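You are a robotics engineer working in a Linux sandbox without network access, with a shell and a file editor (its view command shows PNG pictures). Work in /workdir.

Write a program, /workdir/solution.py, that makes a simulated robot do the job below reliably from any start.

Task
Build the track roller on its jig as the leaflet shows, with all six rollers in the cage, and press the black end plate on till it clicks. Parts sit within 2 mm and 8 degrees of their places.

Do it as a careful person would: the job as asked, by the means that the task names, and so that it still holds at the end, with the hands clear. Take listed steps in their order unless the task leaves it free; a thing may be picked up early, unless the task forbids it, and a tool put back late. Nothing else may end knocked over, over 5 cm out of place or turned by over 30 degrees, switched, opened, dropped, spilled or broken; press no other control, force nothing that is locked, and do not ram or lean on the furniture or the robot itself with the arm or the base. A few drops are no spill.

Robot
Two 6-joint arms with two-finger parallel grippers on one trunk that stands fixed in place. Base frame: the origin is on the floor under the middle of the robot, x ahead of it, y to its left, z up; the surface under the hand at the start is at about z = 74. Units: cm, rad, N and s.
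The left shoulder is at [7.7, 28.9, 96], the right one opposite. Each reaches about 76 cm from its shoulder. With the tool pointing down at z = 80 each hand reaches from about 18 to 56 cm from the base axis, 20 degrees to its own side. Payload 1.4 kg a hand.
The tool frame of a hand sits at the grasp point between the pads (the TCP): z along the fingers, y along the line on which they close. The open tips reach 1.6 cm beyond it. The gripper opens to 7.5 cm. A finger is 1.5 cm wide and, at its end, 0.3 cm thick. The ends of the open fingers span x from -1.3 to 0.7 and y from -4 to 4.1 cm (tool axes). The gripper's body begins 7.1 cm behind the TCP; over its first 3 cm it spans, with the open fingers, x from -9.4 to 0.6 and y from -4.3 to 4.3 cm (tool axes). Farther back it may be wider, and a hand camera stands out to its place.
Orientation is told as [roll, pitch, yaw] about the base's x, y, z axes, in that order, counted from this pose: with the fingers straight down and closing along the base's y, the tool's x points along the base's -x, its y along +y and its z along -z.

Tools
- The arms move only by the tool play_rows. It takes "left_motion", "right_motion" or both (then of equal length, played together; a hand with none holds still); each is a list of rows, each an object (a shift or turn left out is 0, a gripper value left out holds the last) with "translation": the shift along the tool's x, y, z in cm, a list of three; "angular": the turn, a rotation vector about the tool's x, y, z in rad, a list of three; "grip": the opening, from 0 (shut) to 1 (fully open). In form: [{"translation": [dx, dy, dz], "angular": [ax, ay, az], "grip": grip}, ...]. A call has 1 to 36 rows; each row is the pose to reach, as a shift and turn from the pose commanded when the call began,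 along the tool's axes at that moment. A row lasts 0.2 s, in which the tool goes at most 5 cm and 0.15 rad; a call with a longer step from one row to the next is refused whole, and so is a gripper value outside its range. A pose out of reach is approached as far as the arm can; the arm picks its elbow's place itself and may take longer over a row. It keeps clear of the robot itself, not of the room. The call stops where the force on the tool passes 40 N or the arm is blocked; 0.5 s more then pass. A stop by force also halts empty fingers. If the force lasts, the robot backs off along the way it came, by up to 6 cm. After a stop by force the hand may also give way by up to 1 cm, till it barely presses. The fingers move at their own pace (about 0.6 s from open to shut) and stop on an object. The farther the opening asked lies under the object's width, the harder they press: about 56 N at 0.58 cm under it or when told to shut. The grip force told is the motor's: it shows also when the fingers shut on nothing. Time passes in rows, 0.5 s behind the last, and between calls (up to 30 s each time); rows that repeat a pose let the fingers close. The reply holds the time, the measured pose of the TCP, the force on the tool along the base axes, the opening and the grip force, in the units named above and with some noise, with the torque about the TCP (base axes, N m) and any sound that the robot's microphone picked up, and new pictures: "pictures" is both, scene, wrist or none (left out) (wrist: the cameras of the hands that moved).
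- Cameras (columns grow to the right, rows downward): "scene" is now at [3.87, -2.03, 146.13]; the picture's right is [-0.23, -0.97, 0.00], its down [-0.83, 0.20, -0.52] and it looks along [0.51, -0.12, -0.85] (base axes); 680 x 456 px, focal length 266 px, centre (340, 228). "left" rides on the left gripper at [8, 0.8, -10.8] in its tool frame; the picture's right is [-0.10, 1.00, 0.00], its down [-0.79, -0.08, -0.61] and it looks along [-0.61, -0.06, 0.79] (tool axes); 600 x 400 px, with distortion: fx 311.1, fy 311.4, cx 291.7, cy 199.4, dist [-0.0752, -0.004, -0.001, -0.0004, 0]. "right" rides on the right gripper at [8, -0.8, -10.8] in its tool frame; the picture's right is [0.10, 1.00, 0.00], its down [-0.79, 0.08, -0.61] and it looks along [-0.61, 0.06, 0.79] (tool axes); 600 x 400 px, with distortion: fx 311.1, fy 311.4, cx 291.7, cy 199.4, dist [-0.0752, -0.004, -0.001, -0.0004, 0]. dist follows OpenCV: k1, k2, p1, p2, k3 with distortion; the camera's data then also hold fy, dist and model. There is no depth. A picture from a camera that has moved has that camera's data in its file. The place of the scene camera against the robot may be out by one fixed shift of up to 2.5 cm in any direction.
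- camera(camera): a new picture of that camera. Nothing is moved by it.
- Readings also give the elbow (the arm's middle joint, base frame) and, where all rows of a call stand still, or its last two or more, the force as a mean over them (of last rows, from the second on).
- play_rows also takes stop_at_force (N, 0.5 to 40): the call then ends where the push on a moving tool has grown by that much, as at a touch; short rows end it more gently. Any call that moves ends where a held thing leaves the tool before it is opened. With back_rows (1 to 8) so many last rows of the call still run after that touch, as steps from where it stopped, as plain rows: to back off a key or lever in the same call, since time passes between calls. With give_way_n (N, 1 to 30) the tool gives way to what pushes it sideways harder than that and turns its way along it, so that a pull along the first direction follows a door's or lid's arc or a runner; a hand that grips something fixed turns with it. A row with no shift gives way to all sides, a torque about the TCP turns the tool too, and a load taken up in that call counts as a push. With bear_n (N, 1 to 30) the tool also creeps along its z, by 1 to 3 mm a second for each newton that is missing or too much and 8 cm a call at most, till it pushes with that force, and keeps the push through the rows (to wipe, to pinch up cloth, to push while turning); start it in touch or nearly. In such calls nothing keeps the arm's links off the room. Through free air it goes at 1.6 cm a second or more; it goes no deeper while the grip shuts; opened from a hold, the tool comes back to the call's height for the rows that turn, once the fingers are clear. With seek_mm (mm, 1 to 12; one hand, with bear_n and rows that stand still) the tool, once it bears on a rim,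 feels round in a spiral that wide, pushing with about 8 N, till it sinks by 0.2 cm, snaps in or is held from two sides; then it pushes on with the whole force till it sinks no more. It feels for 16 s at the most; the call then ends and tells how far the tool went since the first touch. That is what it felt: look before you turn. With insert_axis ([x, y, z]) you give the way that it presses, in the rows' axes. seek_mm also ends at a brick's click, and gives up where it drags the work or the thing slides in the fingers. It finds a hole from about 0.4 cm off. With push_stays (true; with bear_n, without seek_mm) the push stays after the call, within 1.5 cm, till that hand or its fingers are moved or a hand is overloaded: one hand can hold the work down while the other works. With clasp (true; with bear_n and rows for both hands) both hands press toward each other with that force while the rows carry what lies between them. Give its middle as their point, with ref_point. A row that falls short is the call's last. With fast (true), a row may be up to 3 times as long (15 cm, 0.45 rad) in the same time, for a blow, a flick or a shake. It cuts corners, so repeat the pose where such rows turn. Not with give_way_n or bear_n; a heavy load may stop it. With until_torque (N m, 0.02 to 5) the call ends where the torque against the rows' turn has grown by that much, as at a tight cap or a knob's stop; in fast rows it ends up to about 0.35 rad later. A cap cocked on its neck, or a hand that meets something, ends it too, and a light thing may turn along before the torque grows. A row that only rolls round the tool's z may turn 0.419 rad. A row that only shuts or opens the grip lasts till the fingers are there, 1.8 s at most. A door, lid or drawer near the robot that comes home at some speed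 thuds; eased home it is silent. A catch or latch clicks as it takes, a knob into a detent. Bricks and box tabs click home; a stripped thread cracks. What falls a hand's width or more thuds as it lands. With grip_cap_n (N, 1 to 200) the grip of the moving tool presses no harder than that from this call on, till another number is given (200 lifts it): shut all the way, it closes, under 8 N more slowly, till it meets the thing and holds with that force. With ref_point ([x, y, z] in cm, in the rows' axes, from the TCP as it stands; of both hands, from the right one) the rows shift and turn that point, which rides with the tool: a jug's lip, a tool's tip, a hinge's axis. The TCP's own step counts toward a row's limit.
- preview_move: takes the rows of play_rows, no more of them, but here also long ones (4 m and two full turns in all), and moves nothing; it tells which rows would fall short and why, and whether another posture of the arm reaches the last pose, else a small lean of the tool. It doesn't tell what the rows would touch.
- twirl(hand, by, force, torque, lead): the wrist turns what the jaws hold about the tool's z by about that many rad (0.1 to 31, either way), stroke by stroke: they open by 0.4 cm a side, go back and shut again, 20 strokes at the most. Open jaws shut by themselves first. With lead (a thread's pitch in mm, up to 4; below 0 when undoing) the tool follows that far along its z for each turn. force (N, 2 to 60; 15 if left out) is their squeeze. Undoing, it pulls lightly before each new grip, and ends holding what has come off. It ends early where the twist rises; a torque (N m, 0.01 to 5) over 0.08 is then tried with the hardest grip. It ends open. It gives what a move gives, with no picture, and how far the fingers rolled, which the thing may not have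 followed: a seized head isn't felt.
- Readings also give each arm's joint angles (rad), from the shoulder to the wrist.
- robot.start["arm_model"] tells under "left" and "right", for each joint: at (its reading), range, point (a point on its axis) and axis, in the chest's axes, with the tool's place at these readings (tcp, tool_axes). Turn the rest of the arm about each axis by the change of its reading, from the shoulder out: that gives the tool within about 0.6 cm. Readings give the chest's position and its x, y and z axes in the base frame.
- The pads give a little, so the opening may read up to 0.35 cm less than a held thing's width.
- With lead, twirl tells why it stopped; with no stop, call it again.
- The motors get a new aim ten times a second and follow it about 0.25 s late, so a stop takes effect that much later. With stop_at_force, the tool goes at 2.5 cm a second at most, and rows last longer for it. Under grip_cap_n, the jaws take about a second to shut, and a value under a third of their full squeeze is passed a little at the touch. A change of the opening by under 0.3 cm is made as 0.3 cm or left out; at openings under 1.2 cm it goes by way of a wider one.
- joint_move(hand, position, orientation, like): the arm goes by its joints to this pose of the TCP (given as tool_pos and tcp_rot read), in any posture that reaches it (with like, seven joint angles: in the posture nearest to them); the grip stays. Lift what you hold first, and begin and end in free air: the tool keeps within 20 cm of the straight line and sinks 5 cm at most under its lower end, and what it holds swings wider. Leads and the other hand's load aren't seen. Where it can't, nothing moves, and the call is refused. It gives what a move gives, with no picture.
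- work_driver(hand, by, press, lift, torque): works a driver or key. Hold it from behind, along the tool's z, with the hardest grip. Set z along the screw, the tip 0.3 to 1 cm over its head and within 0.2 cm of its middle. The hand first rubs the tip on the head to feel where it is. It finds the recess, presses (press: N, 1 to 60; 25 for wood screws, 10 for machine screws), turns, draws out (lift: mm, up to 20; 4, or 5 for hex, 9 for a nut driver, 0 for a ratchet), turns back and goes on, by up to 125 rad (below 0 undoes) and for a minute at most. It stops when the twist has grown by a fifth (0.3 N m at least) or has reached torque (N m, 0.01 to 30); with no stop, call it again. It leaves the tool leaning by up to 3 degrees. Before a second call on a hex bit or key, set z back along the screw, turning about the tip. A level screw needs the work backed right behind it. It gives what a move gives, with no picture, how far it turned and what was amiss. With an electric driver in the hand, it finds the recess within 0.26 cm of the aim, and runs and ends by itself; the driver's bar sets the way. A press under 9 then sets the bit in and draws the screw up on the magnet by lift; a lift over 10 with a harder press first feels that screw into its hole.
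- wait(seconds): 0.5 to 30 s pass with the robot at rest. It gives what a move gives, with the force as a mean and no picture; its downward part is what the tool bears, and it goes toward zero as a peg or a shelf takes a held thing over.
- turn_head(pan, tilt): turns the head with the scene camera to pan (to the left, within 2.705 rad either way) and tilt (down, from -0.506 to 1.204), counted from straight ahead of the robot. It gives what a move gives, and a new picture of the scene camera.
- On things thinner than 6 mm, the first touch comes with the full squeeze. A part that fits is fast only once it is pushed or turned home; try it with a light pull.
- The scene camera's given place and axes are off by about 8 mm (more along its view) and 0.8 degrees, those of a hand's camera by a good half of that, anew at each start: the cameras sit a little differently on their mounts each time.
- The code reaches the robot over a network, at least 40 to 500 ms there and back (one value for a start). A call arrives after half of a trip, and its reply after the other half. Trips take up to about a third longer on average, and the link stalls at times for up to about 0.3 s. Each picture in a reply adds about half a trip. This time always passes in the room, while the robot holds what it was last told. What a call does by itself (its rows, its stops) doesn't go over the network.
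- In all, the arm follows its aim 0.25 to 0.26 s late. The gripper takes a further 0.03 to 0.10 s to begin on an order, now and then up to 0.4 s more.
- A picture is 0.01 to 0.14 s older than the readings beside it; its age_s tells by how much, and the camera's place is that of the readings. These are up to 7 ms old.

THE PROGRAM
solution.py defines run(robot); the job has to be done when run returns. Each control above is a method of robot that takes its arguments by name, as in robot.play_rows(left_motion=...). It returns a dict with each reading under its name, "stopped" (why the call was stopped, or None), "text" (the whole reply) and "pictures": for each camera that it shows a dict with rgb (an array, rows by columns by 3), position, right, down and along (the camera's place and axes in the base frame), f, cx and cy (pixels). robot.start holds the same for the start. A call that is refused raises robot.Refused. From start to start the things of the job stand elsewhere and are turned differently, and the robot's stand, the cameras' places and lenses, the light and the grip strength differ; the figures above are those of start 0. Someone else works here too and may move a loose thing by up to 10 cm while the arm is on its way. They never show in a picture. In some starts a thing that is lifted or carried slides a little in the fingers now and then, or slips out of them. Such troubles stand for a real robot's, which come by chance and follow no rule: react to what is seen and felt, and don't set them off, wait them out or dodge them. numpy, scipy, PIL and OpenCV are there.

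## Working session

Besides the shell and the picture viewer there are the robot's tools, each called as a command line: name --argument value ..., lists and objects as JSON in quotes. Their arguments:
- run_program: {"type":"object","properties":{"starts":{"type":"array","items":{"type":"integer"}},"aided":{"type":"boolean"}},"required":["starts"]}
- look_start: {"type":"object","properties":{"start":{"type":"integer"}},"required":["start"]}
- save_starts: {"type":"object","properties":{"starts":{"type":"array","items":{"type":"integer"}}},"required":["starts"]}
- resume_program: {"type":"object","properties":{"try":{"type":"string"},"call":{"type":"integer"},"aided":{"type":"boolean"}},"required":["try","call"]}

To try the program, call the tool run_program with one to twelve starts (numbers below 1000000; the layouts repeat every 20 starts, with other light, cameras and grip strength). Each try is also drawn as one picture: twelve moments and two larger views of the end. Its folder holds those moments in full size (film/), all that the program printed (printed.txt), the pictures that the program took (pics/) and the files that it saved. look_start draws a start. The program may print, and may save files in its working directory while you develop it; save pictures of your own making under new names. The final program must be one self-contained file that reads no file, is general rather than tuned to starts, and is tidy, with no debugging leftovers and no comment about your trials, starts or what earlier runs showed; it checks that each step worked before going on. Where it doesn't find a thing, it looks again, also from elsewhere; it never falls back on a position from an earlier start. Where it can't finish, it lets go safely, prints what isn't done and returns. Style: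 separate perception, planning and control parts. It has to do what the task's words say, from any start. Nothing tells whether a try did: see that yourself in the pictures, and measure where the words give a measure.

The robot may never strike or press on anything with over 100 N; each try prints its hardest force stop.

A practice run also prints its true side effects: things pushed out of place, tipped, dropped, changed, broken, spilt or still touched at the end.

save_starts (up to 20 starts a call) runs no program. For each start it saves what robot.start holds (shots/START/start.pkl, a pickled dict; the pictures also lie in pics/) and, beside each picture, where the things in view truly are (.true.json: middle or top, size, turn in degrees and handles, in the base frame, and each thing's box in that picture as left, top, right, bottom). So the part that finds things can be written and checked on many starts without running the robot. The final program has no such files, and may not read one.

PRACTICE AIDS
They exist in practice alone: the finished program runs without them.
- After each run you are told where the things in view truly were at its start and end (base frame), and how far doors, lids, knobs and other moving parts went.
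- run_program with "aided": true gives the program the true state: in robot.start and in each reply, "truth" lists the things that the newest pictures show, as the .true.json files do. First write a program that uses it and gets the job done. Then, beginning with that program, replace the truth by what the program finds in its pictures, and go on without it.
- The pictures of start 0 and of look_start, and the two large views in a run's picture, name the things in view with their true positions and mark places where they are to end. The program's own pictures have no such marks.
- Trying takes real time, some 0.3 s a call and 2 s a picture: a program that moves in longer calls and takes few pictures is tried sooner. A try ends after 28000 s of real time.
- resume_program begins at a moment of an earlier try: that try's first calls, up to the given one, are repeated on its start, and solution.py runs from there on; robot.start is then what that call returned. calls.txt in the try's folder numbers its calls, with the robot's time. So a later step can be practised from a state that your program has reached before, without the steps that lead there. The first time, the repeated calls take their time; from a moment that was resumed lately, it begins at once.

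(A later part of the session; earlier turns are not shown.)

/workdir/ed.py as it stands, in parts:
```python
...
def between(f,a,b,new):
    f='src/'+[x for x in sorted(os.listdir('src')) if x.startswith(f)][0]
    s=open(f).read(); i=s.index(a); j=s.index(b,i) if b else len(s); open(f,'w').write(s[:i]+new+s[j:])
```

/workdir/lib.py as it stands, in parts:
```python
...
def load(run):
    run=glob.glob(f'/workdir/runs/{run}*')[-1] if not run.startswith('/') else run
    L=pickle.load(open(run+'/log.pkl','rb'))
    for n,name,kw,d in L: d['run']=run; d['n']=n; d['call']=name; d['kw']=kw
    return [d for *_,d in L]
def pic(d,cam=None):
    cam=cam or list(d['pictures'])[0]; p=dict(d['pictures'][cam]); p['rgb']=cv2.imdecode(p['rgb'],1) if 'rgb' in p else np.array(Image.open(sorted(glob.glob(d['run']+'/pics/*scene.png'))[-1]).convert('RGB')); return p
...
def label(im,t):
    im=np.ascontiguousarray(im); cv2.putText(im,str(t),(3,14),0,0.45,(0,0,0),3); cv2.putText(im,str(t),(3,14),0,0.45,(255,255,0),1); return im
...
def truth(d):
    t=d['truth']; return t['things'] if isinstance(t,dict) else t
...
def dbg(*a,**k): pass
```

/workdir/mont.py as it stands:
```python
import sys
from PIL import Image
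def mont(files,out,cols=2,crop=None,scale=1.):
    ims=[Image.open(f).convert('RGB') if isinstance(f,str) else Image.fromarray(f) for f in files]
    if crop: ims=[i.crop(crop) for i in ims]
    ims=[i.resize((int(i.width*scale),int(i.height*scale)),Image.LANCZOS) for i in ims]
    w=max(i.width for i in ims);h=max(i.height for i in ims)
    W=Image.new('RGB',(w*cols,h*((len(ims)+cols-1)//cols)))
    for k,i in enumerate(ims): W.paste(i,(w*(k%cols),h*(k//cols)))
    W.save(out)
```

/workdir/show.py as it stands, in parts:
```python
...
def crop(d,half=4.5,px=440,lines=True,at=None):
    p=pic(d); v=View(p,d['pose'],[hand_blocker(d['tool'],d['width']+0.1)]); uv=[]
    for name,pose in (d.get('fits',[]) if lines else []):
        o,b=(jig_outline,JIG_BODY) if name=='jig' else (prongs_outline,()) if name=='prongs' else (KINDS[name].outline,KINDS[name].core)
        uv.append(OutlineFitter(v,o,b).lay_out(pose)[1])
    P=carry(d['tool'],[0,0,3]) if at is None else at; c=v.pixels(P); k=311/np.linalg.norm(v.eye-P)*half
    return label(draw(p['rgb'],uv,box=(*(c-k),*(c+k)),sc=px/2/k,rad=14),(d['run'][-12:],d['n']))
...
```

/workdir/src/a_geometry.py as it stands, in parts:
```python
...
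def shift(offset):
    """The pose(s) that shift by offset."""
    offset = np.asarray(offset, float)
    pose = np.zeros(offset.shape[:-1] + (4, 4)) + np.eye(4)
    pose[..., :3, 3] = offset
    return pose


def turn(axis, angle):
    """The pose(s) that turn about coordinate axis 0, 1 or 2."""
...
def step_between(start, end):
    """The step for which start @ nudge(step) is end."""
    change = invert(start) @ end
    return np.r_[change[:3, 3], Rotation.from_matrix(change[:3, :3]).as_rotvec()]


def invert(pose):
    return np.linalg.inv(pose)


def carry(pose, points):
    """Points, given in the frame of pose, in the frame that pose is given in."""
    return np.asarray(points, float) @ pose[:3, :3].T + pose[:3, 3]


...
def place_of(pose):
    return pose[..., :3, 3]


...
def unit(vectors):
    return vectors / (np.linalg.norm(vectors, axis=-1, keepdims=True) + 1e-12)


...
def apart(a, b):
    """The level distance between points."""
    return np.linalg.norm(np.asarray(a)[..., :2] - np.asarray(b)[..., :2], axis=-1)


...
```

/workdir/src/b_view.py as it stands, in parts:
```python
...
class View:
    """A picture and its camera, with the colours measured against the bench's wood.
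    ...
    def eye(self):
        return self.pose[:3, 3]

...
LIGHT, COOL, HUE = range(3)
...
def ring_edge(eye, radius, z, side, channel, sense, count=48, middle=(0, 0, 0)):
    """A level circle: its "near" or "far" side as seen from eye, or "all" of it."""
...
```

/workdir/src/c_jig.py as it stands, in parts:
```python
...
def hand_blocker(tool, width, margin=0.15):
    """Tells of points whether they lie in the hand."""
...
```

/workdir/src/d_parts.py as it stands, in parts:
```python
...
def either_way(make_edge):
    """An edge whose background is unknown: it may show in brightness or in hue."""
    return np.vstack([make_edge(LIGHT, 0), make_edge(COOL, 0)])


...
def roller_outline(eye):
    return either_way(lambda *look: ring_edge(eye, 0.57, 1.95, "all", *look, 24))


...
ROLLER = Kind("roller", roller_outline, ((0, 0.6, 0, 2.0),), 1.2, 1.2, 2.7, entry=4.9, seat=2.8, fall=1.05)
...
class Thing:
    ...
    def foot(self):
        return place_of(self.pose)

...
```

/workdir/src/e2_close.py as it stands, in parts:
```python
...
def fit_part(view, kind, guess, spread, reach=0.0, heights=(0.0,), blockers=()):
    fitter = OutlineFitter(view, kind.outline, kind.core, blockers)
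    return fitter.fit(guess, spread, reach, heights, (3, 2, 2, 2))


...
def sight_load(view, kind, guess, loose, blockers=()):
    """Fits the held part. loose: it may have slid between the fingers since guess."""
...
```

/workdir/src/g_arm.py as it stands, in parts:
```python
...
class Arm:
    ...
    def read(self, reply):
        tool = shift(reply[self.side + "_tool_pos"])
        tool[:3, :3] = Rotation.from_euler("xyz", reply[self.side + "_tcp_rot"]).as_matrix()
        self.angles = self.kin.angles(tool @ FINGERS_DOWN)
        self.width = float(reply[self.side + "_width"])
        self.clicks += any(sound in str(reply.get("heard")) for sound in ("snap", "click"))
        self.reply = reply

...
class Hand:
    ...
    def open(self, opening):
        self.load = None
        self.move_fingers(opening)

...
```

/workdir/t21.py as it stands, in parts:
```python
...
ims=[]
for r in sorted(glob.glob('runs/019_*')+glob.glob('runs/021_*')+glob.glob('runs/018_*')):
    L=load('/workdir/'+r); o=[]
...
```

```bash
cd /workdir && cat t27.py; cat ev.py; cat replay.py; cat lib.py; cat show.py; cat ed.py; ls runs | tail -30; nproc
```

```text
# all close looks at suspected rollers, with true labels -> rl.pkl
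from lib import *
import re
out=[]
for r in sorted(glob.glob('runs/02[123]_*')+glob.glob('runs/01[89]_*')):
    L=load('/workdir/'+r)
    if len(L)<20: continue
    p=pic(L[3],'scene'); v=View(p,stated_pose(p)); s=find_jig(v); s=s@turn(2,np.pi*(s[0,0]<0)); jig=upright(np.r_[place_of(s)[:2],74],heading_of(s))
    blk=[t for d in L[:80] if 'truth' in d for t in truth(d) if t['name']=='roller block'][0]
    J=upright(np.r_[blk['centre'][:2],74],np.radians(blk['yaw']+90))@shift([1.5,13.5,0])
    if r.endswith('103'): J=upright([33.8,-1.5,74])
    to=jig@invert(J)
    for l in open(r+'/dbg.txt'):
        m=re.match(r'(\d+) recognise (fallen )?roller \[([-\d. ]+)\] ([\d.]+)',l)
        if not m: continue
        d=L[int(m[1])]; foot=np.array(m[3].split(),float)
        ts=[(carry(to,t['centre']),t['tilt']) for t in truth(d) if t['name']=='bearing roller']
        ts=[t for t in ts if apart(t[0],foot)<2.2]
        lab='none' if not ts else 'lying' if ts[0][1]>45 else 'up'
        out.append(dict(run=r[5:8]+r[-3:],n=d['n'],lab=lab,foot=foot,true=ts and ts[0][0],jig=jig,d={k:d[k] for k in('pictures','pose','tool','width','run','n')}))
pickle.dump(out,open('rl.pkl','wb'))
import collections; print(collections.Counter(o['lab'] for o in out))
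from show import crop
ims=[]; seen=[]
for o in out:
    if o['lab']!='up' and not any(q['run']==o['run'] and apart(q['foot'],o['foot'])<(6 if o['run']=='021112' else 1.5) for q in seen):
        seen.append(o); im=crop(o['d'],3.5,200,at=o['foot']+2*Z); im[:20]=0; ims.append(label(im,o['run']+' %d '%o['n']+o['lab']))
mont(ims,'a.png',8)
# usage: ev.py runprefix : condensed events
import sys,glob,re
for r in sorted(glob.glob(f'/workdir/runs/{sys.argv[1]}*')):
    print('==',r.split('/')[-1],open(r+'/printed.txt').read().strip()[-200:])
    for l in open(r+'/dbg.txt'):
        if re.search(sys.argv[2] if len(sys.argv)>2 else 'MISHAP|STOP|felt|Trace|Error|down',l): print('  ',l.rstrip()[:int(sys.argv[3]) if len(sys.argv)>3 else 150])
# replay(run, upto) -> namespace of that run's solution.py, with its Job at call upto
import glob,pickle,cv2,sys,types,os,numpy as np
class End(BaseException): pass
def replay(run,upto=10**9):
    run=glob.glob(f'/workdir/runs/{run}*')[-1]; L=[d for *_,d in pickle.load(open(run+'/log.pkl','rb'))]
    def full(d):
        d=dict(d); d['pictures']={c:dict(p,rgb=cv2.imdecode(p['rgb'],1)) for c,p in d['pictures'].items()}; return d
    class R:
        start=full(L[0]); n=0; Refused=Exception
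        def __getattr__(s,name):
            def f(**k):
                s.n+=1
                if s.n>upto or s.n>=len(L): raise End()
                return full(L[s.n])
            return f
    m=types.ModuleType('sol'); sys.modules['sol']=m; exec(compile(open(run+'/solution.py').read(),'sol','exec'),m.__dict__)
    m.dbg=lambda *a,**k:None; init=m.Job.__init__
    def keep(s,r): m.job=s; init(s,r)
    m.Job.__init__=keep
    try: m.job_run(R())
    except End: pass
    return m
def adopt(m,ns):
    """rebuild bench and planner of replayed module m with the classes of namespace ns"""
    K={k.name:k for k in ns['PARTS']+(ns['FALLEN_ROLLER'],)}; T=lambda t:ns['Thing'](K[t.kind.name],t.pose,t.score,t.sure)
    B=ns['Bench'].__new__(ns['Bench']); B.__dict__.update(m.job.bench.__dict__); B.loose=[T(t) for t in B.loose]; B.built=[T(t) for t in B.built]; B.refuted=[(T(t),e) for t,e in B.refuted]
    M={}
    for s,h in m.job.mover.hands.items():
        M[s]=ns['ArmModel'].__new__(ns['ArmModel']); M[s].__dict__.update(h.model.__dict__)
    return B,ns['Planner'](B,M)
import glob,pickle,json,sys,time
from PIL import Image
from mont import mont
for f in sorted(glob.glob('/workdir/src/*.py')): exec(compile(open(f).read(),f,'exec'))
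np.set_printoptions(precision=3,suppress=True,linewidth=170)
def load(run):
    run=glob.glob(f'/workdir/runs/{run}*')[-1] if not run.startswith('/') else run
    L=pickle.load(open(run+'/log.pkl','rb'))
    for n,name,kw,d in L: d['run']=run; d['n']=n; d['call']=name; d['kw']=kw
    return [d for *_,d in L]
def pic(d,cam=None):
    cam=cam or list(d['pictures'])[0]; p=dict(d['pictures'][cam]); p['rgb']=cv2.imdecode(p['rgb'],1) if 'rgb' in p else np.array(Image.open(sorted(glob.glob(d['run']+'/pics/*scene.png'))[-1]).convert('RGB')); return p
def grey(a,lo,hi): return np.repeat((255*ramp(a,lo,hi)).astype(np.uint8)[...,None],3,2)
def draw(rgb,uvs,box=None,sc=3,cols=((255,0,0),(0,255,0),(255,0,255),(0,255,255),(255,255,0)),gain=1,rad=16):
    x0,y0,x1,y1=[int(v) for v in (box if box is not None else (0,0,rgb.shape[1],rgb.shape[0]))]
    M=np.array([[sc,0,-sc*x0],[0,sc,-sc*y0]],float)
    im=cv2.warpAffine((255*(rgb/255.)**(1/gain)).astype(np.uint8),M,(int((x1-x0)*sc),int((y1-y0)*sc)),flags=cv2.INTER_CUBIC)
    for k,uv in enumerate(uvs):
        for u in np.reshape(uv,(-1,2)):
            if np.all(np.abs(u)<5000): cv2.circle(im,(int(round((u[0]-x0)*sc*16)),int(round((u[1]-y0)*sc*16))),rad,cols[k%len(cols)],-1,cv2.LINE_AA,4)
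    return im
def label(im,t):
    im=np.ascontiguousarray(im); cv2.putText(im,str(t),(3,14),0,0.45,(0,0,0),3); cv2.putText(im,str(t),(3,14),0,0.45,(255,255,0),1); return im
RUNS=sorted(glob.glob('/workdir/runs/01[12]_*'))
def readq(K,d,side):
    T=shift(d[side+'_tool_pos']); T[:3,:3]=Rotation.from_euler('xyz',d[side+'_tcp_rot']).as_matrix(); return K.angles(T@FINGERS_DOWN)
def truth(d):
    t=d['truth']; return t['things'] if isinstance(t,dict) else t
def hovers():
    CAL=pickle.load(open('/workdir/cal.pkl','rb'))
    for run in RUNS:
        L=load(run); b=[t for d in L if 'truth' in d for t in truth(d) if t['name']=='roller block'][0]
        J=upright(np.r_[b['centre'][:2],74],np.radians(b['yaw']+90))@shift([1.5,13.5,0])
        if run.endswith('103'): J=upright([33.8,-1.5,74])
        to=CAL[run]['jig']@invert(J)
        for d in L:
            if isinstance(d['tag'],tuple) and d['pictures']:
                side=list(d['pictures'])[0]; K=Kinematics(L[0],side); A=ArmModel(K,CAL[run][side][0]); A.errors=CAL[run][side][1]; q=readq(K,d,side); p=pic(d)
                ts=[t for t in truth(d) if t['name']==d['tag'][1] and apart(t['centre'],d['tag'][2])<0.5]
                if not ts: continue
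                t=ts[0]; foot=carry(to,np.r_[t['centre'][:2],74.8 if t['foot_top_z'][0]>74.5 else 74])
                yield dict(run=run[-3:],side=side,p=p,view=View(p,A.camera(q)),tool=A.tool(q),name=t['name']+(' lying' if t['tilt']>45 else ''),foot=foot,yaw=np.radians(t['yaw'])+heading_of(to),jig=CAL[run]['jig'],n=d['n'])
def dbg(*a,**k): pass
# usage: show.py run n1 n2 ... [-s halfsize cm] : crops round the TCP with fitted outlines
from lib import *
KINDS={k.name:k for k in PARTS+(FALLEN_ROLLER,)}
def crop(d,half=4.5,px=440,lines=True,at=None):
    p=pic(d); v=View(p,d['pose'],[hand_blocker(d['tool'],d['width']+0.1)]); uv=[]
    for name,pose in (d.get('fits',[]) if lines else []):
        o,b=(jig_outline,JIG_BODY) if name=='jig' else (prongs_outline,()) if name=='prongs' else (KINDS[name].outline,KINDS[name].core)
        uv.append(OutlineFitter(v,o,b).lay_out(pose)[1])
    P=carry(d['tool'],[0,0,3]) if at is None else at; c=v.pixels(P); k=311/np.linalg.norm(v.eye-P)*half
    return label(draw(p['rgb'],uv,box=(*(c-k),*(c+k)),sc=px/2/k,rad=14),(d['run'][-12:],d['n']))
if __name__=='__main__':
    a=sys.argv[1:]; half=4.5; px=440; lines='-n' not in a; a=[x for x in a if x!='-n']
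    if '-s' in a: i=a.index('-s'); half=float(a[i+1]); del a[i:i+2]
    if '-p' in a: i=a.index('-p'); px=int(a[i+1]); del a[i:i+2]
    L=load(a[0]); ims=[]
    for n in a[1:]:
        d=[d for d in L if d['n']<=int(n) and 'pose' in d and d['pictures']][-1]; ims.append(crop(d,half,px,lines))
    mont(ims,'a.png',min(len(ims),1760//px))
import os; os.chdir('/workdir')
def sub(f,a,b,cnt=1):
    f='src/'+[x for x in sorted(os.listdir('src')) if x.startswith(f)][0]
    s=open(f).read(); assert a in s,(f,a); open(f,'w').write(s.replace(a,b,cnt))
def between(f,a,b,new):
    f='src/'+[x for x in sorted(os.listdir('src')) if x.startswith(f)][0]
    s=open(f).read(); i=s.index(a); j=s.index(b,i) if b else len(s); open(f,'w').write(s[:i]+new+s[j:])
014_start3
015_start105
016_start105
017_start105
018_start102
018_start105
019_start100
019_start103
019_start107
019_start117
020_start103
021_start103
021_start106
021_start112
021_start117
022_start103
022_start110
022_start112
022_start113
022_start114
022_start119
023_start101
023_start103
023_start104
023_start108
023_start109
023_start111
023_start115
023_start116
023_start118
2
```

```bash
cd /workdir && awk '$1>=280 && $1<=345' runs/023_start115/dbg.txt | cut -c1-150
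```

```text
280 jig 0.87 0.70 [0.0 0.1 0.2 -0.1 0.0 -0.1]
280 jig 0.86 0.70 [0.0 0.1 0.2 -0.1 -0.0 -0.1]
280 work roller 0.00 0.77 1.00 [-0.6 0.8 0.1 -0.8 -0.6 -0.0]
280 work roller 1.26 0.71 1.00 [0.1 0.6 13.4 -0.7 0.1 -0.0]
280 work roller 2.10 0.65 1.00 [-0.2 0.5 20.9 -0.5 -0.2 0.0]
284 recognise roller [33.8 -10.4 74.0] 0.98 [[0.99 [0.0 0.1 0.0]]]
284 locate roller 0.61 1.00 [0.7 -0.0 -0.0]
284 TAKE roller [33.9 -10.3 74.0] left 2.40 [200.0 0.0] [80.0 0.0]
289 locate roller 0.66 1.00 [1.7 -1.3 0.0]
289   off [-0.2 -3.3 0.7]
291 locate roller 0.62 1.00 [0.1 0.4 0.0]
291   off [0.5 0.6 0.3]
293   shut 1.05 [0.5 1.2 -0.0]
294 load 0.50 0.50 [-0.1 -0.2 -0.0 0.0 0.0 -0.0]
299 jig 0.86 0.60 [-0.3 0.3 -0.1 -0.6 -0.2 -0.1]
299 load 0.50 0.50 [1.9 0.1 0.1 -0.0 0.0 0.0]
299 jig 0.86 0.61 [-0.3 0.3 -0.1 -0.6 -0.2 -0.1]
299 gap 0.62 [1.4 -1.2 0.0]
299   off [1.8 -2.9 31.4]
301 load 0.49 0.58 [-0.2 -0.5 -0.0 0.0 0.0 0.0]
301 jig 0.82 0.62 [0.0 0.0 -0.1 -0.5 -0.3 -0.0]
301 gap 0.62 [1.5 -1.0 0.0]
301   off [0.0 0.4 15.2]
302   in 0.35 [-0.6 0.5 3.8] [-0.80 0.40 3.60]
303   in 0.00 [-1.5 2.0 1.4] [0.00 1.30 9.00]
309 jig 0.86 0.71 [-0.0 0.1 0.1 0.0 0.1 -0.0]
309 jig 0.85 0.71 [-0.0 0.1 0.1 0.0 0.1 -0.0]
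309 work roller 0.00 0.46 1.00 [0.5 1.6 0.0 -1.6 0.5 -0.0]
309 work roller 1.26 0.39 1.00 [-0.6 -0.3 12.6 0.3 -0.7 0.0]
309 work roller 2.10 0.38 1.00 [-1.5 0.4 20.1 -0.4 -1.5 0.0]
314 jig 0.89 0.36 [0.6 -0.3 -0.8 -0.0 0.0 -0.1]
314 recognise roller [56.4 4.2 74.0] 0.97 [[1.00 [0.1 0.0 0.0]]]
314 locate roller 0.48 1.00 [0.8 -0.4 -0.0]
314 TAKE roller [56.6 4.2 74.0] left 6.40 [330.0 29.0] [330.0 29.0]
318 locate roller 0.73 1.00 [-2.7 -0.3 0.0]
318   off [5.6 -2.8 15.9]
322 locate roller 0.56 1.00 [1.8 0.1 0.0]
322   off [-1.1 0.6 -0.2]
324   shut 1.05 [0.4 0.2 0.8]
325 load 0.88 0.50 [2.6 -0.1 0.1 0.0 0.0 -0.0]
329 jig 0.87 0.64 [-0.2 -0.3 -0.1 -0.2 0.1 0.2]
329 load 0.88 0.50 [0.6 -0.0 -0.0 -0.0 0.1 -0.0]
329 jig 0.87 0.64 [-0.1 -0.3 -0.1 -0.2 0.1 0.2]
329 gap 0.76 [0.9 -0.4 0.0]
329   off [0.4 -0.6 26.4]
331 load 0.83 0.50 [0.2 -0.0 0.0 -0.0 0.0 -0.0]
331 jig 0.88 0.67 [-0.2 -0.2 -0.1 -0.2 0.0 0.2]
331 gap 0.72 [1.1 -0.5 0.0]
331   off [0.3 -0.3 14.9]
332   in 0.35 [1.4 -1.0 4.9] [-0.70 -0.10 2.70]
333   in 0.00 [3.1 -1.7 2.3] [-0.30 -0.10 1.00]
339 jig 0.87 0.72 [-0.2 0.3 -0.1 -0.0 -0.0 -0.0]
339 jig 0.87 0.72 [-0.1 0.2 -0.1 -0.0 -0.0 -0.0]
339 work roller 0.00 0.79 1.00 [-0.9 0.1 -0.3 -0.1 -0.9 -0.0]
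339 work roller 1.26 0.54 1.00 [-0.4 0.8 13.1 -0.8 -0.5 -0.0]
339 work roller 2.10 0.54 1.00 [-0.7 1.1 20.7 -1.1 -0.7 -0.0]
344 recognise roller [57.6 -2.0 74.0] 0.97 [[1.00 [-0.1 -0.1 0.0]]]
344 locate roller 0.56 1.00 [0.1 -0.4 -0.0]
344 TAKE roller [57.5 -2.1 74.0] right 1.90 [30.0 36.0] [60.0 36.0]
```

```bash
cd /workdir && python show.py 023_start115 294 301 309 339 -s 4 -p 440
```

```text
(no output)
```

View /workdir/a.png

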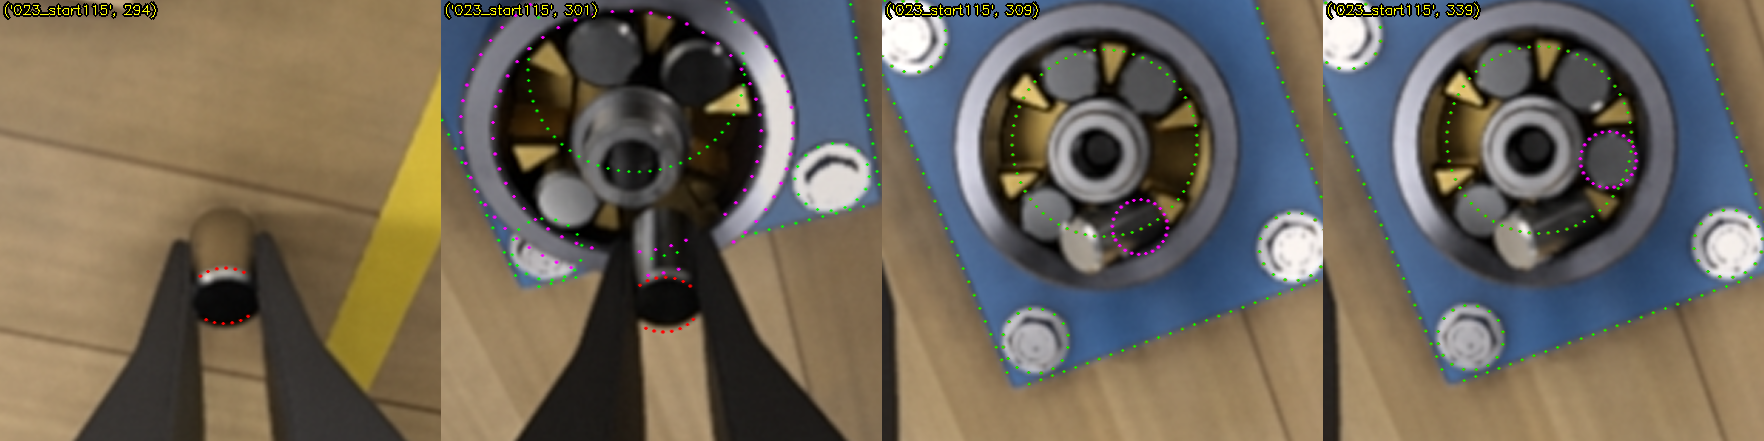

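```bash
cd /workdir && cat > t28.py <<'E'
from lib import *
import re
L=load('023_start115')
for n in (294,301,309):
    print(n,[ (t['name'],t['centre'],t['tilt'],t['yaw']) for t in truth(L[n]) if apart(t['centre'],truth(L[309])[0]['centre'])<40 and t['name'] in('bearing roller','roller block') or 'cage' in t['name'] or 'race' in t['name'] or 'tyre' in t['name']])
print(truth(L[309])[0])
E
python t28.py | cut -c1-900; grep -h "  in " runs/02[123]*/dbg.txt | wc -l
```

```text
294 [('flanged inner race', [43.8, 8.5, 77.8], 0, -129.0), ('brass cage', [43.8, 8.5, 77.4], 0, -30.0), ('steel tyre', [43.9, 8.4, 77.7], 0, 38.0), ('bearing roller', [56.3, -3.5, 75.0], 0, -5.0), ('bearing roller', [32.5, -11.3, 75.0], 0, -136.0), ('bearing roller', [43.8, 6.9, 77.8], 0, -106.0), ('bearing roller', [45.3, 9.3, 77.8], 0, 2.0), ('bearing roller', [42.4, 7.6, 77.8], 0, 85.0), ('bearing roller', [55.2, 2.8, 75.0], 0, -111.0), ('roller block', [42.3, -5.0, 74.6], 0, -90.0)]
301 [('flanged inner race', [43.8, 8.5, 77.8], 0, -129.0), ('brass cage', [43.8, 8.5, 77.4], 0, -30.0), ('steel tyre', [43.9, 8.4, 77.7], 0, 38.0), ('bearing roller', [56.3, -3.5, 75.0], 0, -5.0), ('bearing roller', [43.7, 9.9, 80.6], 1, 105.0), ('bearing roller', [43.8, 6.9, 77.8], 0, -106.0), ('bearing roller', [45.3, 9.3, 77.8], 0, 2.0), ('bearing roller', [42.4, 7.6, 77.8], 0, 85.0), ('bearing roller', [55.2, 2.8, 75.0], 0, -111.0), ('roller block', [42.3, -5.0, 74.6], 0, -90.0)]
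309 [('flanged inner race', [43.8, 8.5, 77.8], 0, -129.0), ('brass cage', [43.8, 8.5, 77.4], 0, -30.0), ('steel tyre', [43.8, 8.4, 77.7], 0, 38.0), ('bearing roller', [56.3, -3.5, 75.0], 0, -5.0), ('bearing roller', [44.1, 10.1, 78.7], 48, 92.0), ('bearing roller', [43.8, 6.9, 77.8], 0, -106.0), ('bearing roller', [45.3, 9.3, 77.8], 0, 2.0), ('bearing roller', [42.4, 7.6, 77.8], 0, 85.0), ('bearing roller', [55.2, 2.8, 75.0], 0, -111.0), ('roller block', [42.3, -5.0, 74.6], 0, -90.0)]
{'name': 'flanged inner race', 'centre': [43.8, 8.5, 77.8], 'size': [5.2, 5.2, 3.7], 'yaw': -129.0, 'tilt': 0, 'foot_top_z': [76.0, 79.7]}
431
```

```bash
cd /workdir && cat > t28.py <<'E'
# true error of held roller at last alignment picture, in hand terms -> al.pkl
from lib import *
import re
out=[]
for r in sorted(glob.glob('runs/02[123]_*')+glob.glob('runs/019_*')):
    L=load('/workdir/'+r); lines=open(r+'/dbg.txt').read().split('\n'); kind=None; prev=''; loads=[]
    for i,l in enumerate(lines):
        m=re.match(r'(\d+) TAKE (.*) \[[^\]]*\] (\w+) [\d.]+ \[(.*)\] \[(.*)\]',l)
        if m: kind=m[2]; put=np.array(m[5].split(),float); loads=[]
        m=re.match(r'(\d+) load ([\d.]+) [\d.]+ \[(\S+) (\S+) (\S+)',l)
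        if m: loads.append((int(m[1]),float(m[2]),float(m[3])))
        if kind=='roller' and '  in ' in l and '  off' in prev:
            n=int(prev.split()[0]); d=L[n]; T=truth(d)
            race=[t for t in T if 'race' in t['name']][0]['centre']; held=[t for t in T if t['name']=='bearing roller' and t['centre'][2]>79]
            if not held: continue
            jf=[p for k,p in d['fits'] if k=='jig'][-1]; est=place_of(invert(jf)@d['tool']@d['load'][1]); 
            lf=[p for k,p in d['fits'] if k=='roller']; 
            if lf: est=place_of(invert(jf)@lf[-1])
            blk=[t for dd in L[:80] if 'truth' in dd for t in truth(dd) if t['name']=='roller block'][0]; yaw=np.radians(blk['yaw']+90) if not r.endswith('103') else 0
            tr=turn(2,-yaw)[:3,:3]@(np.array(held[0]['centre'])-[race[0],race[1],75]); e=turn(2,yaw-np.radians(put[0]))[:3,:3]@(tr-est)
            ins=[x for x in lines[i:i+3] if '  in ' in x]
            out.append(dict(run=r[5:8]+r[-3:],n=n,e=e,loads=list(loads),tilt=put[1],ds=[{k:L[q[0]][k] for k in('pictures','pose','tool','width','run','n','load','fits')} for q in loads]))
            print(r[5:8]+r[-3:],n,'tilt %3d'%put[1],np.round(10*e,1),'r %.2f'%np.hypot(*tr[:2]),' '.join('%.2f:%.1f'%q[1:] for q in loads),'|',re.sub(r'.*in [\d.]+ ','',ins[-1]))
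        prev=l
pickle.dump(out,open('al.pkl','wb'))
E=np.array([o['e'] for o in out])*10; print(len(E),E.mean(0),E.std(0))
E
python t28.py | awk '{print}' | cut -c1-130 | tail -130 | awk 'NR%2==0 || /^1[0-9][0-9] \[/' | head -80
```

```text
019100 238 tilt   0 [ 1.6 -0.1 -0.5] r 1.80 0.67:-0.3 0.50:1.7 1.00:-1.8 1.00:-0.0 1.00:-0.0 | [-0.6 0.2 0.6] [0.30 -0.50 1.20]
019100 301 tilt   0 [ 1.6 -0.3 -0.7] r 1.80 0.69:0.0 0.85:-0.1 0.92:-0.0 | [0.1 0.2 0.4] [0.50 0.20 0.50]
019100 408 tilt   8 [-1.6  0.8  0.7] r 1.58 0.58:-0.2 0.54:1.8 0.54:-0.0 0.54:-0.1 0.47:0.1 0.50:0.1 0.43:-0.0 | [1.1 0.9 1.6] [0.
019107 262 tilt   0 [ 1.9 -0.3 -2.4] r 1.89 0.82:-0.4 0.99:-0.4 0.89:0.0 | [0.9 0.1 8.1] [0.20 0.10 7.20]
019107 312 tilt   0 [ 2.5  0.2 -1.7] r 1.80 0.85:-0.4 0.96:-0.0 0.95:-0.0 0.96:0.0 0.93:-0.0 | [0.5 0.8 0.5] [-0.20 -0.10 0.00]
019107 354 tilt   0 [ 0.9  0.9 -0.4] r 1.70 0.87:-0.5 0.91:-0.2 1.00:-0.0 1.00:0.0 0.96:-0.0 0.82:-0.0 0.92:0.1 | [-0.1 0.5 0.6] [
019107 426 tilt -12 [-0.9 -0.7  0.3] r 1.57 0.73:-0.0 0.82:0.1 0.58:1.1 0.44:-0.0 | [0.1 -0.4 5.3] [-1.70 -0.70 4.90]
019107 466 tilt   0 [ 2.4  0.3 -3.4] r 1.90 0.88:-0.5 0.90:-0.1 0.92:0.0 | [-0.7 -1.1 0.0] [-0.20 -0.10 2.40]
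021106 255 tilt   0 [ 1.8  0.1 -1.2] r 1.80 0.77:-0.6 0.85:-0.1 1.00:-0.0 1.00:-0.0 1.00:-0.0 | [0.2 -0.3 1.4] [-0.40 0.10 0.10]
021106 331 tilt -12 [ 0.9 -1.2 -0.3] r 1.66 0.67:-0.2 0.79:-0.4 0.79:-0.1 0.74:0.0 0.80:-0.0 0.72:-0.0 | [0.1 -0.9 2.3] [-1.90 -0.
021106 398 tilt   8 [ 1.9  0.4 -1.1] r 1.39 0.82:-0.1 0.64:1.8 0.54:-0.3 0.78:-1.5 0.75:-0.1 | [-1.3 -1.0 1.2] [0.10 -0.50 0.70]
021112 250 tilt   0 [ 1.5  0.1 -0.8] r 1.70 0.58:1.3 0.95:-1.8 1.00:-0.0 | [0.0 0.4 0.4] [0.00 -0.90 0.90]
021112 315 tilt   0 [-0.3 -1.2 -0.6] r 1.57 0.71:-0.5 0.62:1.6 0.70:-0.2 | [0.4 -0.2 0.2] [-0.40 0.70 0.90]
021117 195 tilt   0 [-0.7 -2.   0.8] r 1.62 0.75:0.3 0.58:1.3 0.58:-0.1 | [-0.6 1.0 -0.1] [0.20 -0.20 2.20]
021117 256 tilt   8 [-0.9  0.1  0.6] r 1.77 0.62:-0.2 0.56:1.5 0.65:0.1 | [1.2 -0.5 1.9] [0.10 -0.70 0.90]
021117 309 tilt  15 [-0.4 -0.5 -0. ] r 1.65 0.62:-0.2 0.38:1.0 0.71:0.4 0.71:-0.2 0.58:1.0 0.56:-1.0 0.62:0.7 0.46:-0.6 | [0.5 0.3
021117 383 tilt   0 [-0.6 -0.   1.3] r 1.65 0.57:0.5 0.50:0.1 0.73:-1.3 0.68:-0.0 | [0.6 0.4 -0.1] [-0.40 -0.90 1.50]
022110 289 tilt   0 [ 1.  -0.7 -0.9] r 1.75 0.81:0.3 1.00:-0.7 1.00:-0.0 | [-0.4 -0.8 0.2] [-0.10 -0.40 1.00]
022110 367 tilt   0 [ 0.6  1.1 -0.3] r 1.80 0.66:-1.0 0.48:1.2 0.83:-1.4 0.92:-0.1 | [-0.5 -0.2 0.4] [-0.10 -0.70 1.00]
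022110 437 tilt -12 [ 0.5 -0.3  1.1] r 1.70 0.71:-0.4 0.66:1.4 0.75:-1.3 0.91:-0.0 | [0.9 1.4 5.1] [1.10 0.20 -0.40]
022112 227 tilt   0 [ 1.4 -0.2 -0.9] r 1.84 0.88:-0.2 0.98:-0.4 0.91:-0.0 0.85:-0.0 | [-0.7 -0.1 1.7] [0.00 0.00 0.10]
022112 299 tilt   0 [ 0.8  0.5 -0.8] r 1.70 0.87:-0.2 0.79:-0.4 0.88:-0.0 | [0.0 -0.4 1.9] [-0.10 0.00 4.00]
022112 371 tilt   0 [ 2.3  0.5 -1.6] r 1.90 0.82:-0.6 0.77:-0.4 0.77:-0.0 | [-0.4 -0.7 0.7] [0.20 0.10 3.80]
022113 219 tilt   0 [-2.  -0.4  1.6] r 1.48 0.69:0.1 0.67:1.6 0.60:-0.1 0.59:0.0 | [0.9 -0.3 0.5] [-0.20 0.30 0.10]
022113 279 tilt   0 [ 0.1 -0.3 -0.4] r 1.70 0.78:-0.0 0.83:-0.4 0.82:-0.0 0.77:0.0 | [-0.3 -0.1 0.8] [-0.20 0.00 2.50]
022113 344 tilt   8 [ 2.5 -0.4 -1.7] r 1.39 0.70:-0.3 0.76:-0.5 0.69:-0.0 | [0.4 0.3 7.9] [-0.30 0.40 8.50]
022113 372 tilt   8 [ 0.9 -0.4 -0.1] r 1.48 0.70:-0.3 0.76:-0.5 0.69:-0.0 0.64:0.0 0.75:0.1 0.47:-0.4 0.47:0.7 0.69:0.7 0.70:-1.1 
022113 429 tilt   8 [ 1.1  0.1 -0.2] r 1.70 0.58:1.6 0.55:-1.5 0.74:-0.4 0.85:0.1 0.60:0.8 0.48:-0.3 0.64:1.1 0.54:-0.9 0.66:-0.6 
022114 269 tilt   0 [ 2.2  0.1 -2. ] r 1.90 0.85:0.3 0.92:-0.5 0.92:-0.0 | [-0.2 -0.5 1.9] [0.20 0.50 2.30]
022114 327 tilt -12 [ 0.  -0.1 -0.6] r 1.60 0.80:-0.1 0.83:-0.2 0.91:-0.1 0.96:0.0 1.00:0.0 0.33:0.8 0.83:-0.8 1.00:-0.0 0.99:-0.0
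022114 383 tilt -12 [ 1.9 -0.8 -1.9] r 1.84 0.72:-0.4 0.60:1.3 0.43:-0.1 0.72:-1.4 0.44:1.2 0.88:-1.3 | [1.1 1.1 5.9] [0.40 0.70 1
022114 484 tilt   0 [-1.6 -0.8  0.3] r 1.80 0.63:0.2 0.92:0.0 0.92:1.8 0.69:0.0 | [0.7 -0.4 5.0] [-0.40 -0.10 2.40]
022114 543 tilt  15 [ 0.1 -0.2 -0.1] r 1.61 0.50:-0.4 0.66:-0.4 0.67:-0.0 0.75:-0.1 | [-0.1 0.5 0.1] [1.40 -0.60 0.20]
022119 245 tilt   0 [ 0.9 -0.5 -0.8] r 1.84 0.69:0.1 0.95:-0.3 0.83:-0.1 0.65:0.1 | [-0.4 0.3 0.6] [-1.00 -0.90 0.90]
022119 306 tilt   0 [ 2.7 -0.  -1. ] r 1.90 0.77:-0.5 0.80:-0.2 0.91:0.0 0.96:-0.0 | [-0.4 -0.5 1.1] [0.30 -0.20 2.50]
022119 422 tilt   8 [ 2.   0.2 -1.8] r 1.44 0.81:-0.2 0.68:-0.6 0.68:-0.0 0.82:-0.0 | [0.2 0.7 8.7] [-0.60 0.00 8.80]
023101 228 tilt   0 [ 0.4  0.3 -0. ] r 1.66 0.81:0.0 1.00:-0.6 0.97:0.0 1.00:-0.0 1.00:-0.0 | [-0.2 0.4 0.7] [-0.90 -1.20 3.40]
023101 295 tilt   0 [ 1.1  0.5 -1.4] r 1.75 0.85:0.1 1.00:-0.8 0.94:-0.0 | [0.2 0.9 0.8] [0.30 0.20 2.60]
023101 341 tilt   0 [ 1.3 -0.7 -0.9] r 1.80 0.80:0.2 0.77:-0.1 0.55:2.1 0.51:0.1 0.57:-0.1 0.70:-1.9 0.69:0.0 | [-1.3 -1.2 6.7] [-
023101 398 tilt   8 [ 3.1  0.2 -1.5] r 2.00 0.80:-0.4 0.59:-0.3 0.85:-0.3 0.84:0.0 0.88:-0.1 | [-0.9 -1.8 2.7] [1.00 0.30 3.60]
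023103 205 tilt   0 [ 1.6 -0.1 -0.5] r 1.75 0.72:-0.3 0.58:1.7 0.88:-1.9 0.94:-0.2 | [0.5 0.4 1.2] [-0.30 -0.30 2.10]
023103 276 tilt   0 [ 1.5  0.1 -1.8] r 1.89 0.72:0.0 1.00:-0.1 0.81:0.0 | [-0.8 -0.5 0.5] [-0.30 -0.90 0.80]
023103 336 tilt   8 [ 2.1 -0.5 -1.7] r 1.48 0.50:-0.0 0.95:-1.1 0.79:-0.1 0.66:-0.0 | [-0.3 0.4 9.1] [-0.90 0.00 8.80]
023108 246 tilt   0 [ 1.9 -1.  -1.9] r 1.79 0.65:-0.1 0.98:-0.8 0.99:-0.0 0.91:-0.0 | [0.7 0.6 1.6] [-0.50 -1.40 5.00]
023108 286 tilt -12 [-1.5 -0.1  2.8] r 1.48 0.64:0.4 0.46:1.2 0.49:0.0 0.45:0.1 0.56:0.0 0.46:0.0 | [-1.6 -0.4 0.5] [-0.10 0.20 0.
023108 352 tilt -12 [-1.3 -0.2 -0.8] r 1.50 0.58:-0.6 0.86:0.0 0.46:1.5 0.50:0.1 | [-0.6 0.1 7.1] [0.00 -2.50 5.30]
023108 394 tilt   0 [ 2.5  0.9 -2.1] r 1.90 0.81:0.2 0.91:-0.3 0.88:-0.0 0.84:-0.0 | [-0.3 -1.0 1.1] [0.40 -0.60 1.50]
023111 210 tilt   0 [ 1.8 -0.2 -2. ] r 1.80 0.71:-0.0 0.88:-0.5 0.92:-0.1 1.00:0.0 | [0.3 0.5 0.1] [0.10 -0.10 4.00]
023111 256 tilt   0 [-0.1 -0.   0.4] r 1.61 0.81:-0.0 0.48:1.4 0.46:-0.2 0.41:0.0 0.50:0.0 0.44:-0.0 0.71:-0.6 0.49:1.2 0.62:-1.2 
023111 328 tilt   0 [ 0.2 -0.7 -0.7] r 1.61 0.72:0.2 0.82:-0.7 0.54:0.9 0.54:-0.0 0.54:-0.0 | [-0.9 1.2 5.0] [-0.10 -0.50 7.00]
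023111 372 tilt  22 [ 0.6 -0.4 -0.4] r 1.61 0.50:0.6 0.50:0.1 0.75:1.2 0.50:-1.4 0.50:-0.1 | [0.3 -0.1 0.3] [0.20 0.20 1.40]
023115 205 tilt   0 [0.  0.6 1. ] r 1.70 0.80:0.2 0.74:-0.2 0.83:0.0 0.83:0.0 | [-0.1 0.5 -1.3] [0.50 -0.70 3.40]
023115 271 tilt   0 [ 0.1 -1.2  0.1] r 1.66 0.60:-0.1 0.78:-0.5 0.49:1.6 0.53:-0.0 | [0.4 -0.6 1.1] [0.10 -0.90 1.20]
023115 331 tilt  29 [-4.7 -0.2  1.6] r 2.06 0.88:2.6 0.88:0.6 0.83:0.2 | [3.1 -1.7 2.3] [-0.30 -0.10 1.00]
023116 193 tilt   0 [ 1.8  0.4 -1.7] r 1.84 0.83:-0.2 1.00:-0.4 1.00:-0.1 | [-0.6 -0.5 0.2] [0.10 -0.20 4.10]
023116 252 tilt   0 [ 2.   0.1 -0.6] r 1.80 0.75:-0.4 0.83:-0.4 0.92:-0.0 | [-0.7 -0.4 0.3] [-0.80 0.50 1.90]
023116 319 tilt -12 [ 0.8 -0.3 -0.8] r 1.70 0.55:0.2 0.94:0.1 0.96:-0.1 0.92:-0.0 | [-0.2 0.4 0.1] [0.50 0.30 -0.10]
023118 182 tilt   0 [ 1.5  0.8 -1.2] r 1.84 0.86:-0.2 1.00:-0.6 1.00:-0.0 1.00:0.0 | [-0.3 0.3 0.0] [0.70 -1.50 3.70]
023118 226 tilt   0 [ 0.8 -0.2  0.8] r 1.70 0.86:0.3 0.55:1.5 0.55:0.0 0.55:-0.0 0.55:0.0 0.55:0.1 0.79:-1.2 0.83:-0.1 | [-0.2 -0.
023118 283 tilt   0 [-0.6  1.4 -1.4] r 1.57 0.69:-0.9 0.44:1.6 0.42:-0.1 | [0.2 0.4 0.3] [-0.60 0.90 1.00]
023118 350 tilt -12 [ 1.   0.9 -0.8] r 1.75 0.74:-0.4 0.53:1.6 0.90:-1.5 0.74:-0.0 | [0.2 -0.3 1.2] [-0.50 -0.10 3.10]
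122 [ 0.646 -0.094 -0.585] [1.341 0.654 1.17 ]
```

```bash
cd /workdir && cat > t29.py <<'E'
from lib import *
from show import crop
out=pickle.load(open('al.pkl','rb')); ims=[]
for o in out[::3][:40]:
    d=o['ds'][-1]; lf=[p for k,p in d['fits'] if k=='roller'][-1]; d=dict(d,fits=[('roller',lf)])
    im=crop(d,1.5,200,at=carry(lf,1.4*Z)); im[:20]=0; ims.append(label(im,'%s %d t%d s%.2f %.1f'%(o['run'][3:],o['n'],o['tilt'],o['loads'][-1][1],10*o['e'][0])))
mont(ims,'a.png',8)
for t in (-12,0,8,15,22,29):
    E=np.array([o['e']*10 for o in out if o['tilt']==t and o['loads'][-1][1]>0.74]); 
    if len(E): print(t,len(E),E.mean(0),E.std(0))
E
python t29.py
```

```text
-12 11 [ 0.665 -0.235 -0.555] [0.671 0.37  0.9  ]
0 51 [ 1.434  0.113 -1.096] [0.662 0.614 0.888]
8 4 [ 2.018  0.217 -1.164] [0.714 0.115 0.605]
15 1 [ 0.129 -0.198 -0.123] [0. 0. 0.]
29 2 [-2.912 -0.227  1.006] [1.826 0.053 0.562]
```

View /workdir/a.png

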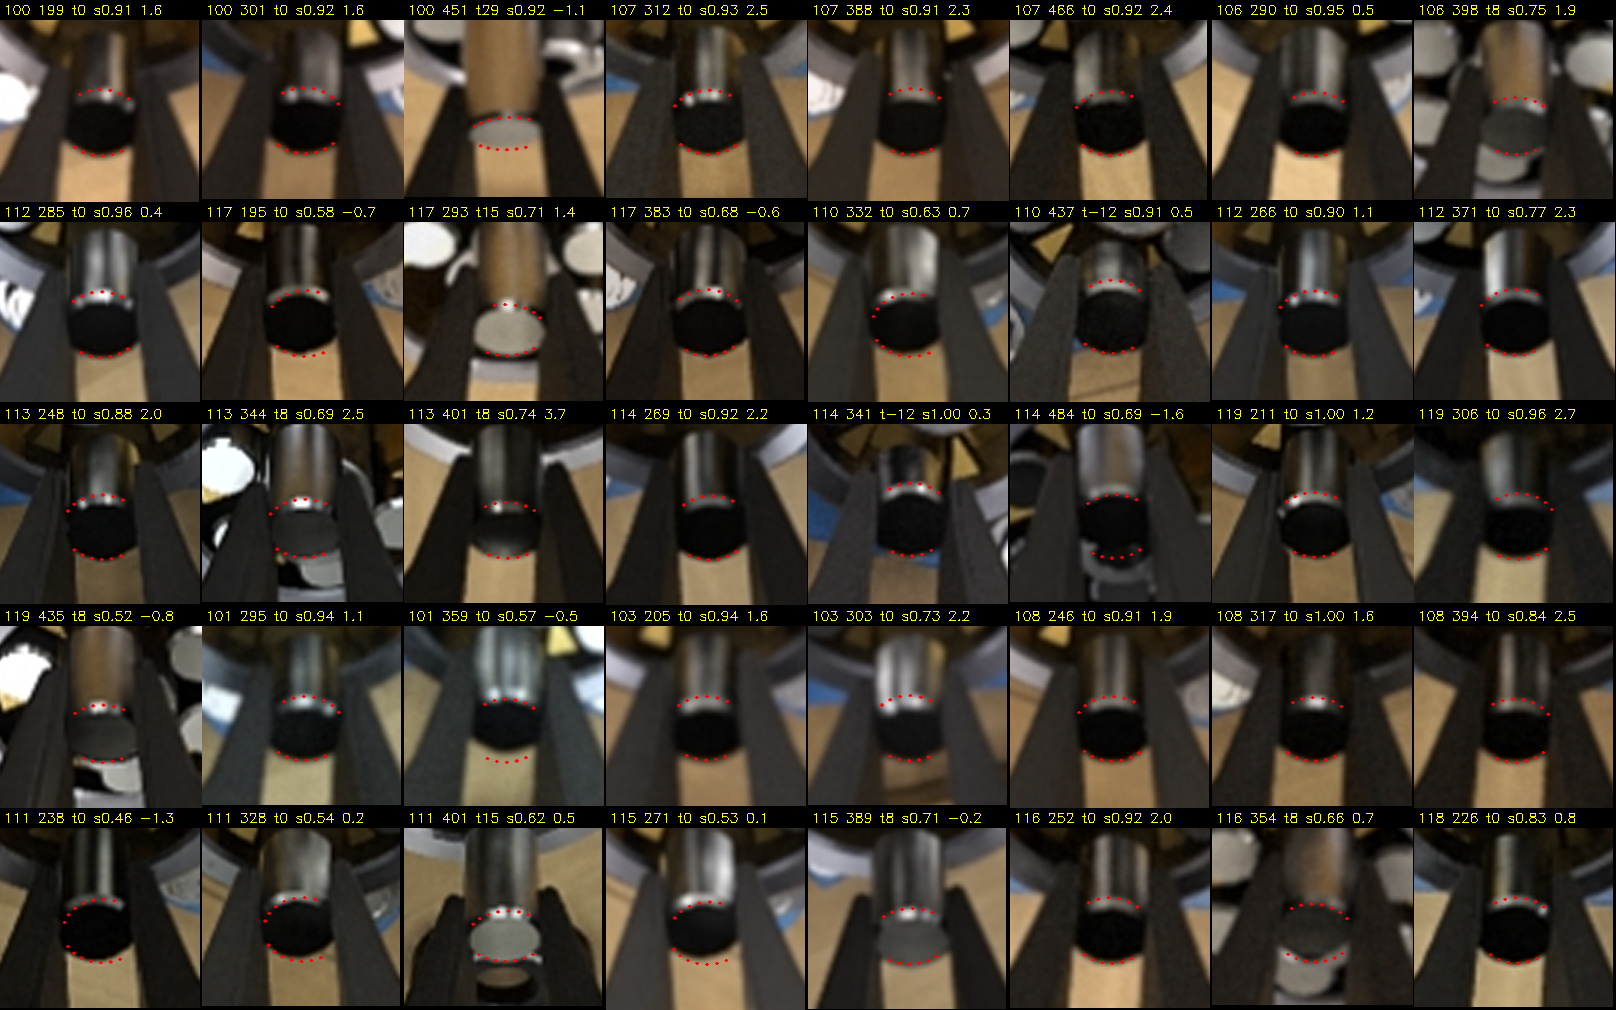

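```bash
cd /workdir && cat > t30.py <<'E'
from lib import *
import dataclasses
out=pickle.load(open('al.pkl','rb'))
V=[]
for o in out:
    d=o['ds'][-1]; lf=[p for k,p in d['fits'] if k=='roller'][-1]
    V.append((o,View(pic(d),d['pose'],[hand_blocker(d['tool'],d['width']+0.1)]),lf@shift(o['e'])))
def test(name,outline):
    K=dataclasses.replace(ROLLER,outline=outline); R=[]
    for o,v,T in V:
        r=[]
        for dx in (-0.18,0,0.18):
            f=sight_load(v,K,T@shift([dx,0,0]),True); s=unit(carry(T,2*Z)-v.eye); u=unit(np.cross(T[:3,1],s)); u*=np.sign(u@T[:3,0])
            r.append((10*(carry(f.pose,2*Z)-carry(T,2*Z))@u,f.support))
        R.append(r)
    R=np.array(R); e=R[...,0]; m=np.median(e)
    print(name,'median %.2f sd %.2f  out>0.9: %d  jumpy %d  support p5 %.2f p50 %.2f'%(m,e.std(),(abs(e-m)>0.9).sum(),(np.ptp(e,axis=1)>0.5).sum(),*np.percentile(R[...,1],[5,50]))); return R
if __name__=='__main__':
    test('old',roller_outline)
    for c in (0.1,0.13,0.16):
        test('ring %.2f'%c,lambda eye:either_way(lambda *l:ring_edge(eye,0.6,2-c,'all',*l,24)))
        test('two %.2f'%c,lambda eye:np.vstack([either_way(lambda *l:ring_edge(eye,0.6,2-c,'far',*l,24)),ring_edge(eye,0.6,2-c,'near',LIGHT,-1,24),ring_edge(eye,0.6-c,2,'near',LIGHT,1,24)]))
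        test('three %.2f'%c,lambda eye:np.vstack([either_way(lambda *l:ring_edge(eye,0.6,2-c,'far',*l,24)),either_way(lambda *l:ring_edge(eye,0.6,2-c,'near',*l,24)),ring_edge(eye,0.6-c,2,'near',LIGHT,1,24)]))
E
python t30.py
```

```text
old median -0.18 sd 0.58  out>0.9: 42  jumpy 48  support p5 0.45 p50 0.83
ring 0.10 median -0.10 sd 0.52  out>0.9: 22  jumpy 16  support p5 0.56 p50 0.91
two 0.10 median -0.14 sd 0.43  out>0.9: 6  jumpy 1  support p5 0.60 p50 0.88
three 0.10 median -0.13 sd 0.46  out>0.9: 10  jumpy 5  support p5 0.60 p50 0.89
ring 0.13 median 0.05 sd 0.52  out>0.9: 20  jumpy 12  support p5 0.58 p50 0.91
two 0.13 median -0.11 sd 0.45  out>0.9: 16  jumpy 0  support p5 0.54 p50 0.86
three 0.13 median -0.04 sd 0.48  out>0.9: 15  jumpy 6  support p5 0.58 p50 0.86
ring 0.16 median 0.21 sd 0.53  out>0.9: 26  jumpy 11  support p5 0.58 p50 0.91
two 0.16 median 0.07 sd 0.52  out>0.9: 30  jumpy 2  support p5 0.43 p50 0.60
three 0.16 median 0.14 sd 0.49  out>0.9: 24  jumpy 2  support p5 0.50 p50 0.67
```

```bash
cd /workdir && python - <<'E'
from ed import *
between('d_','def roller_outline','@dataclass','''def roller_outline(eye):
    """The bevel round the top. At a slant, its near side shows as a bright band."""
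    if np.hypot(*eye[:2]) < 0.3 * eye[2]:
        return either_way(lambda *look: ring_edge(eye, 0.59, 1.9, "all", *look, 24))
    return np.vstack([either_way(lambda *look: ring_edge(eye, 0.6, 1.9, "far", *look, 24)),
                      ring_edge(eye, 0.6, 1.9, "near", LIGHT, -1, 24),
                      ring_edge(eye, 0.5, 2.0, "near", LIGHT, 1, 24)])


''')
E
cat > t31.py <<'E'
from lib import *
out=pickle.load(open('al.pkl','rb')); R=[]
for o in out:
    r=[]
    for d in (o['ds'][0],o['ds'][-1]):
        v=View(pic(d),d['pose'],[hand_blocker(d['tool'],d['width']+0.1)]); G=d['tool']@o['ds'][0]['load'][1]
        f=fit_part(v,ROLLER,G,[0.3,0.06,0.001,0.001,0.001,1e-4],0.3); r+=[10*step_between(G,f.pose)[0],f.support]
    d=o['ds'][0]; foot=place_of(d['tool']@d['load'][1]); jig=[p for k,p in o['ds'][-1]['fits'] if k=='jig'][-1]
    R.append(r+[o['tilt'],10*o['e'][2],10*(foot[2]-74),apart(foot,place_of(jig)),place_of(o['ds'][-1]['load'][1])[2]*10-place_of(d['load'][1])[2]*10])
R=np.array(R)
print('first',np.percentile(R[:,0],[10,50,90]),'sup',np.percentile(R[:,1],[5,50]),'change',np.percentile(R[:,2]-R[:,0],[5,25,50,75,95]))
m=R[:,6]>5; print('plate',m.sum(),R[m,5].mean(),R[m,5].std(),'table',R[~m,5].mean(),R[~m,5].std())
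A=np.c_[np.ones(len(R)),R[:,6]-8*m,R[:,7]-15,R[:,8],R[:,4]/10]; c=np.linalg.lstsq(A,R[:,5],rcond=None)[0]; print(c,(R[:,5]-A@c).std(),A.std(0),A.mean(0))
E
python t31.py
```

```text
first [-0.274  0.325  0.804] sup [0.457 0.733] change [-0.323 -0.067 -0.023  0.034  0.292]
plate 0 nan nan table -0.5851658567022506 1.1704853289663553
[-0.224  0.635 -0.041  0.737 -0.121] 1.0135315462142795 [0.    0.52  5.407 0.77  0.773] [ 1.    -0.235  0.745 -0.238  0.048]/workdir/t31.py:12: RuntimeWarning: Mean of empty slice.
  m=R[:,6]>5; print('plate',m.sum(),R[m,5].mean(),R[m,5].std(),'table',R[~m,5].mean(),R[~m,5].std())
numpy/_core/_methods.py:144: RuntimeWarning: invalid value encountered in scalar divide
  ret = ret.dtype.type(ret / rcount)
numpy/_core/_methods.py:222: RuntimeWarning: Degrees of freedom <= 0 for slice
  ret = _var(a, axis=axis, dtype=dtype, out=out, ddof=ddof,
numpy/_core/_methods.py:180: RuntimeWarning: invalid value encountered in divide
  arrmean = um.true_divide(arrmean, div, out=arrmean,
numpy/_core/_methods.py:214: RuntimeWarning: invalid value encountered in scalar divide
  ret = ret.dtype.type(ret / rcount)
```

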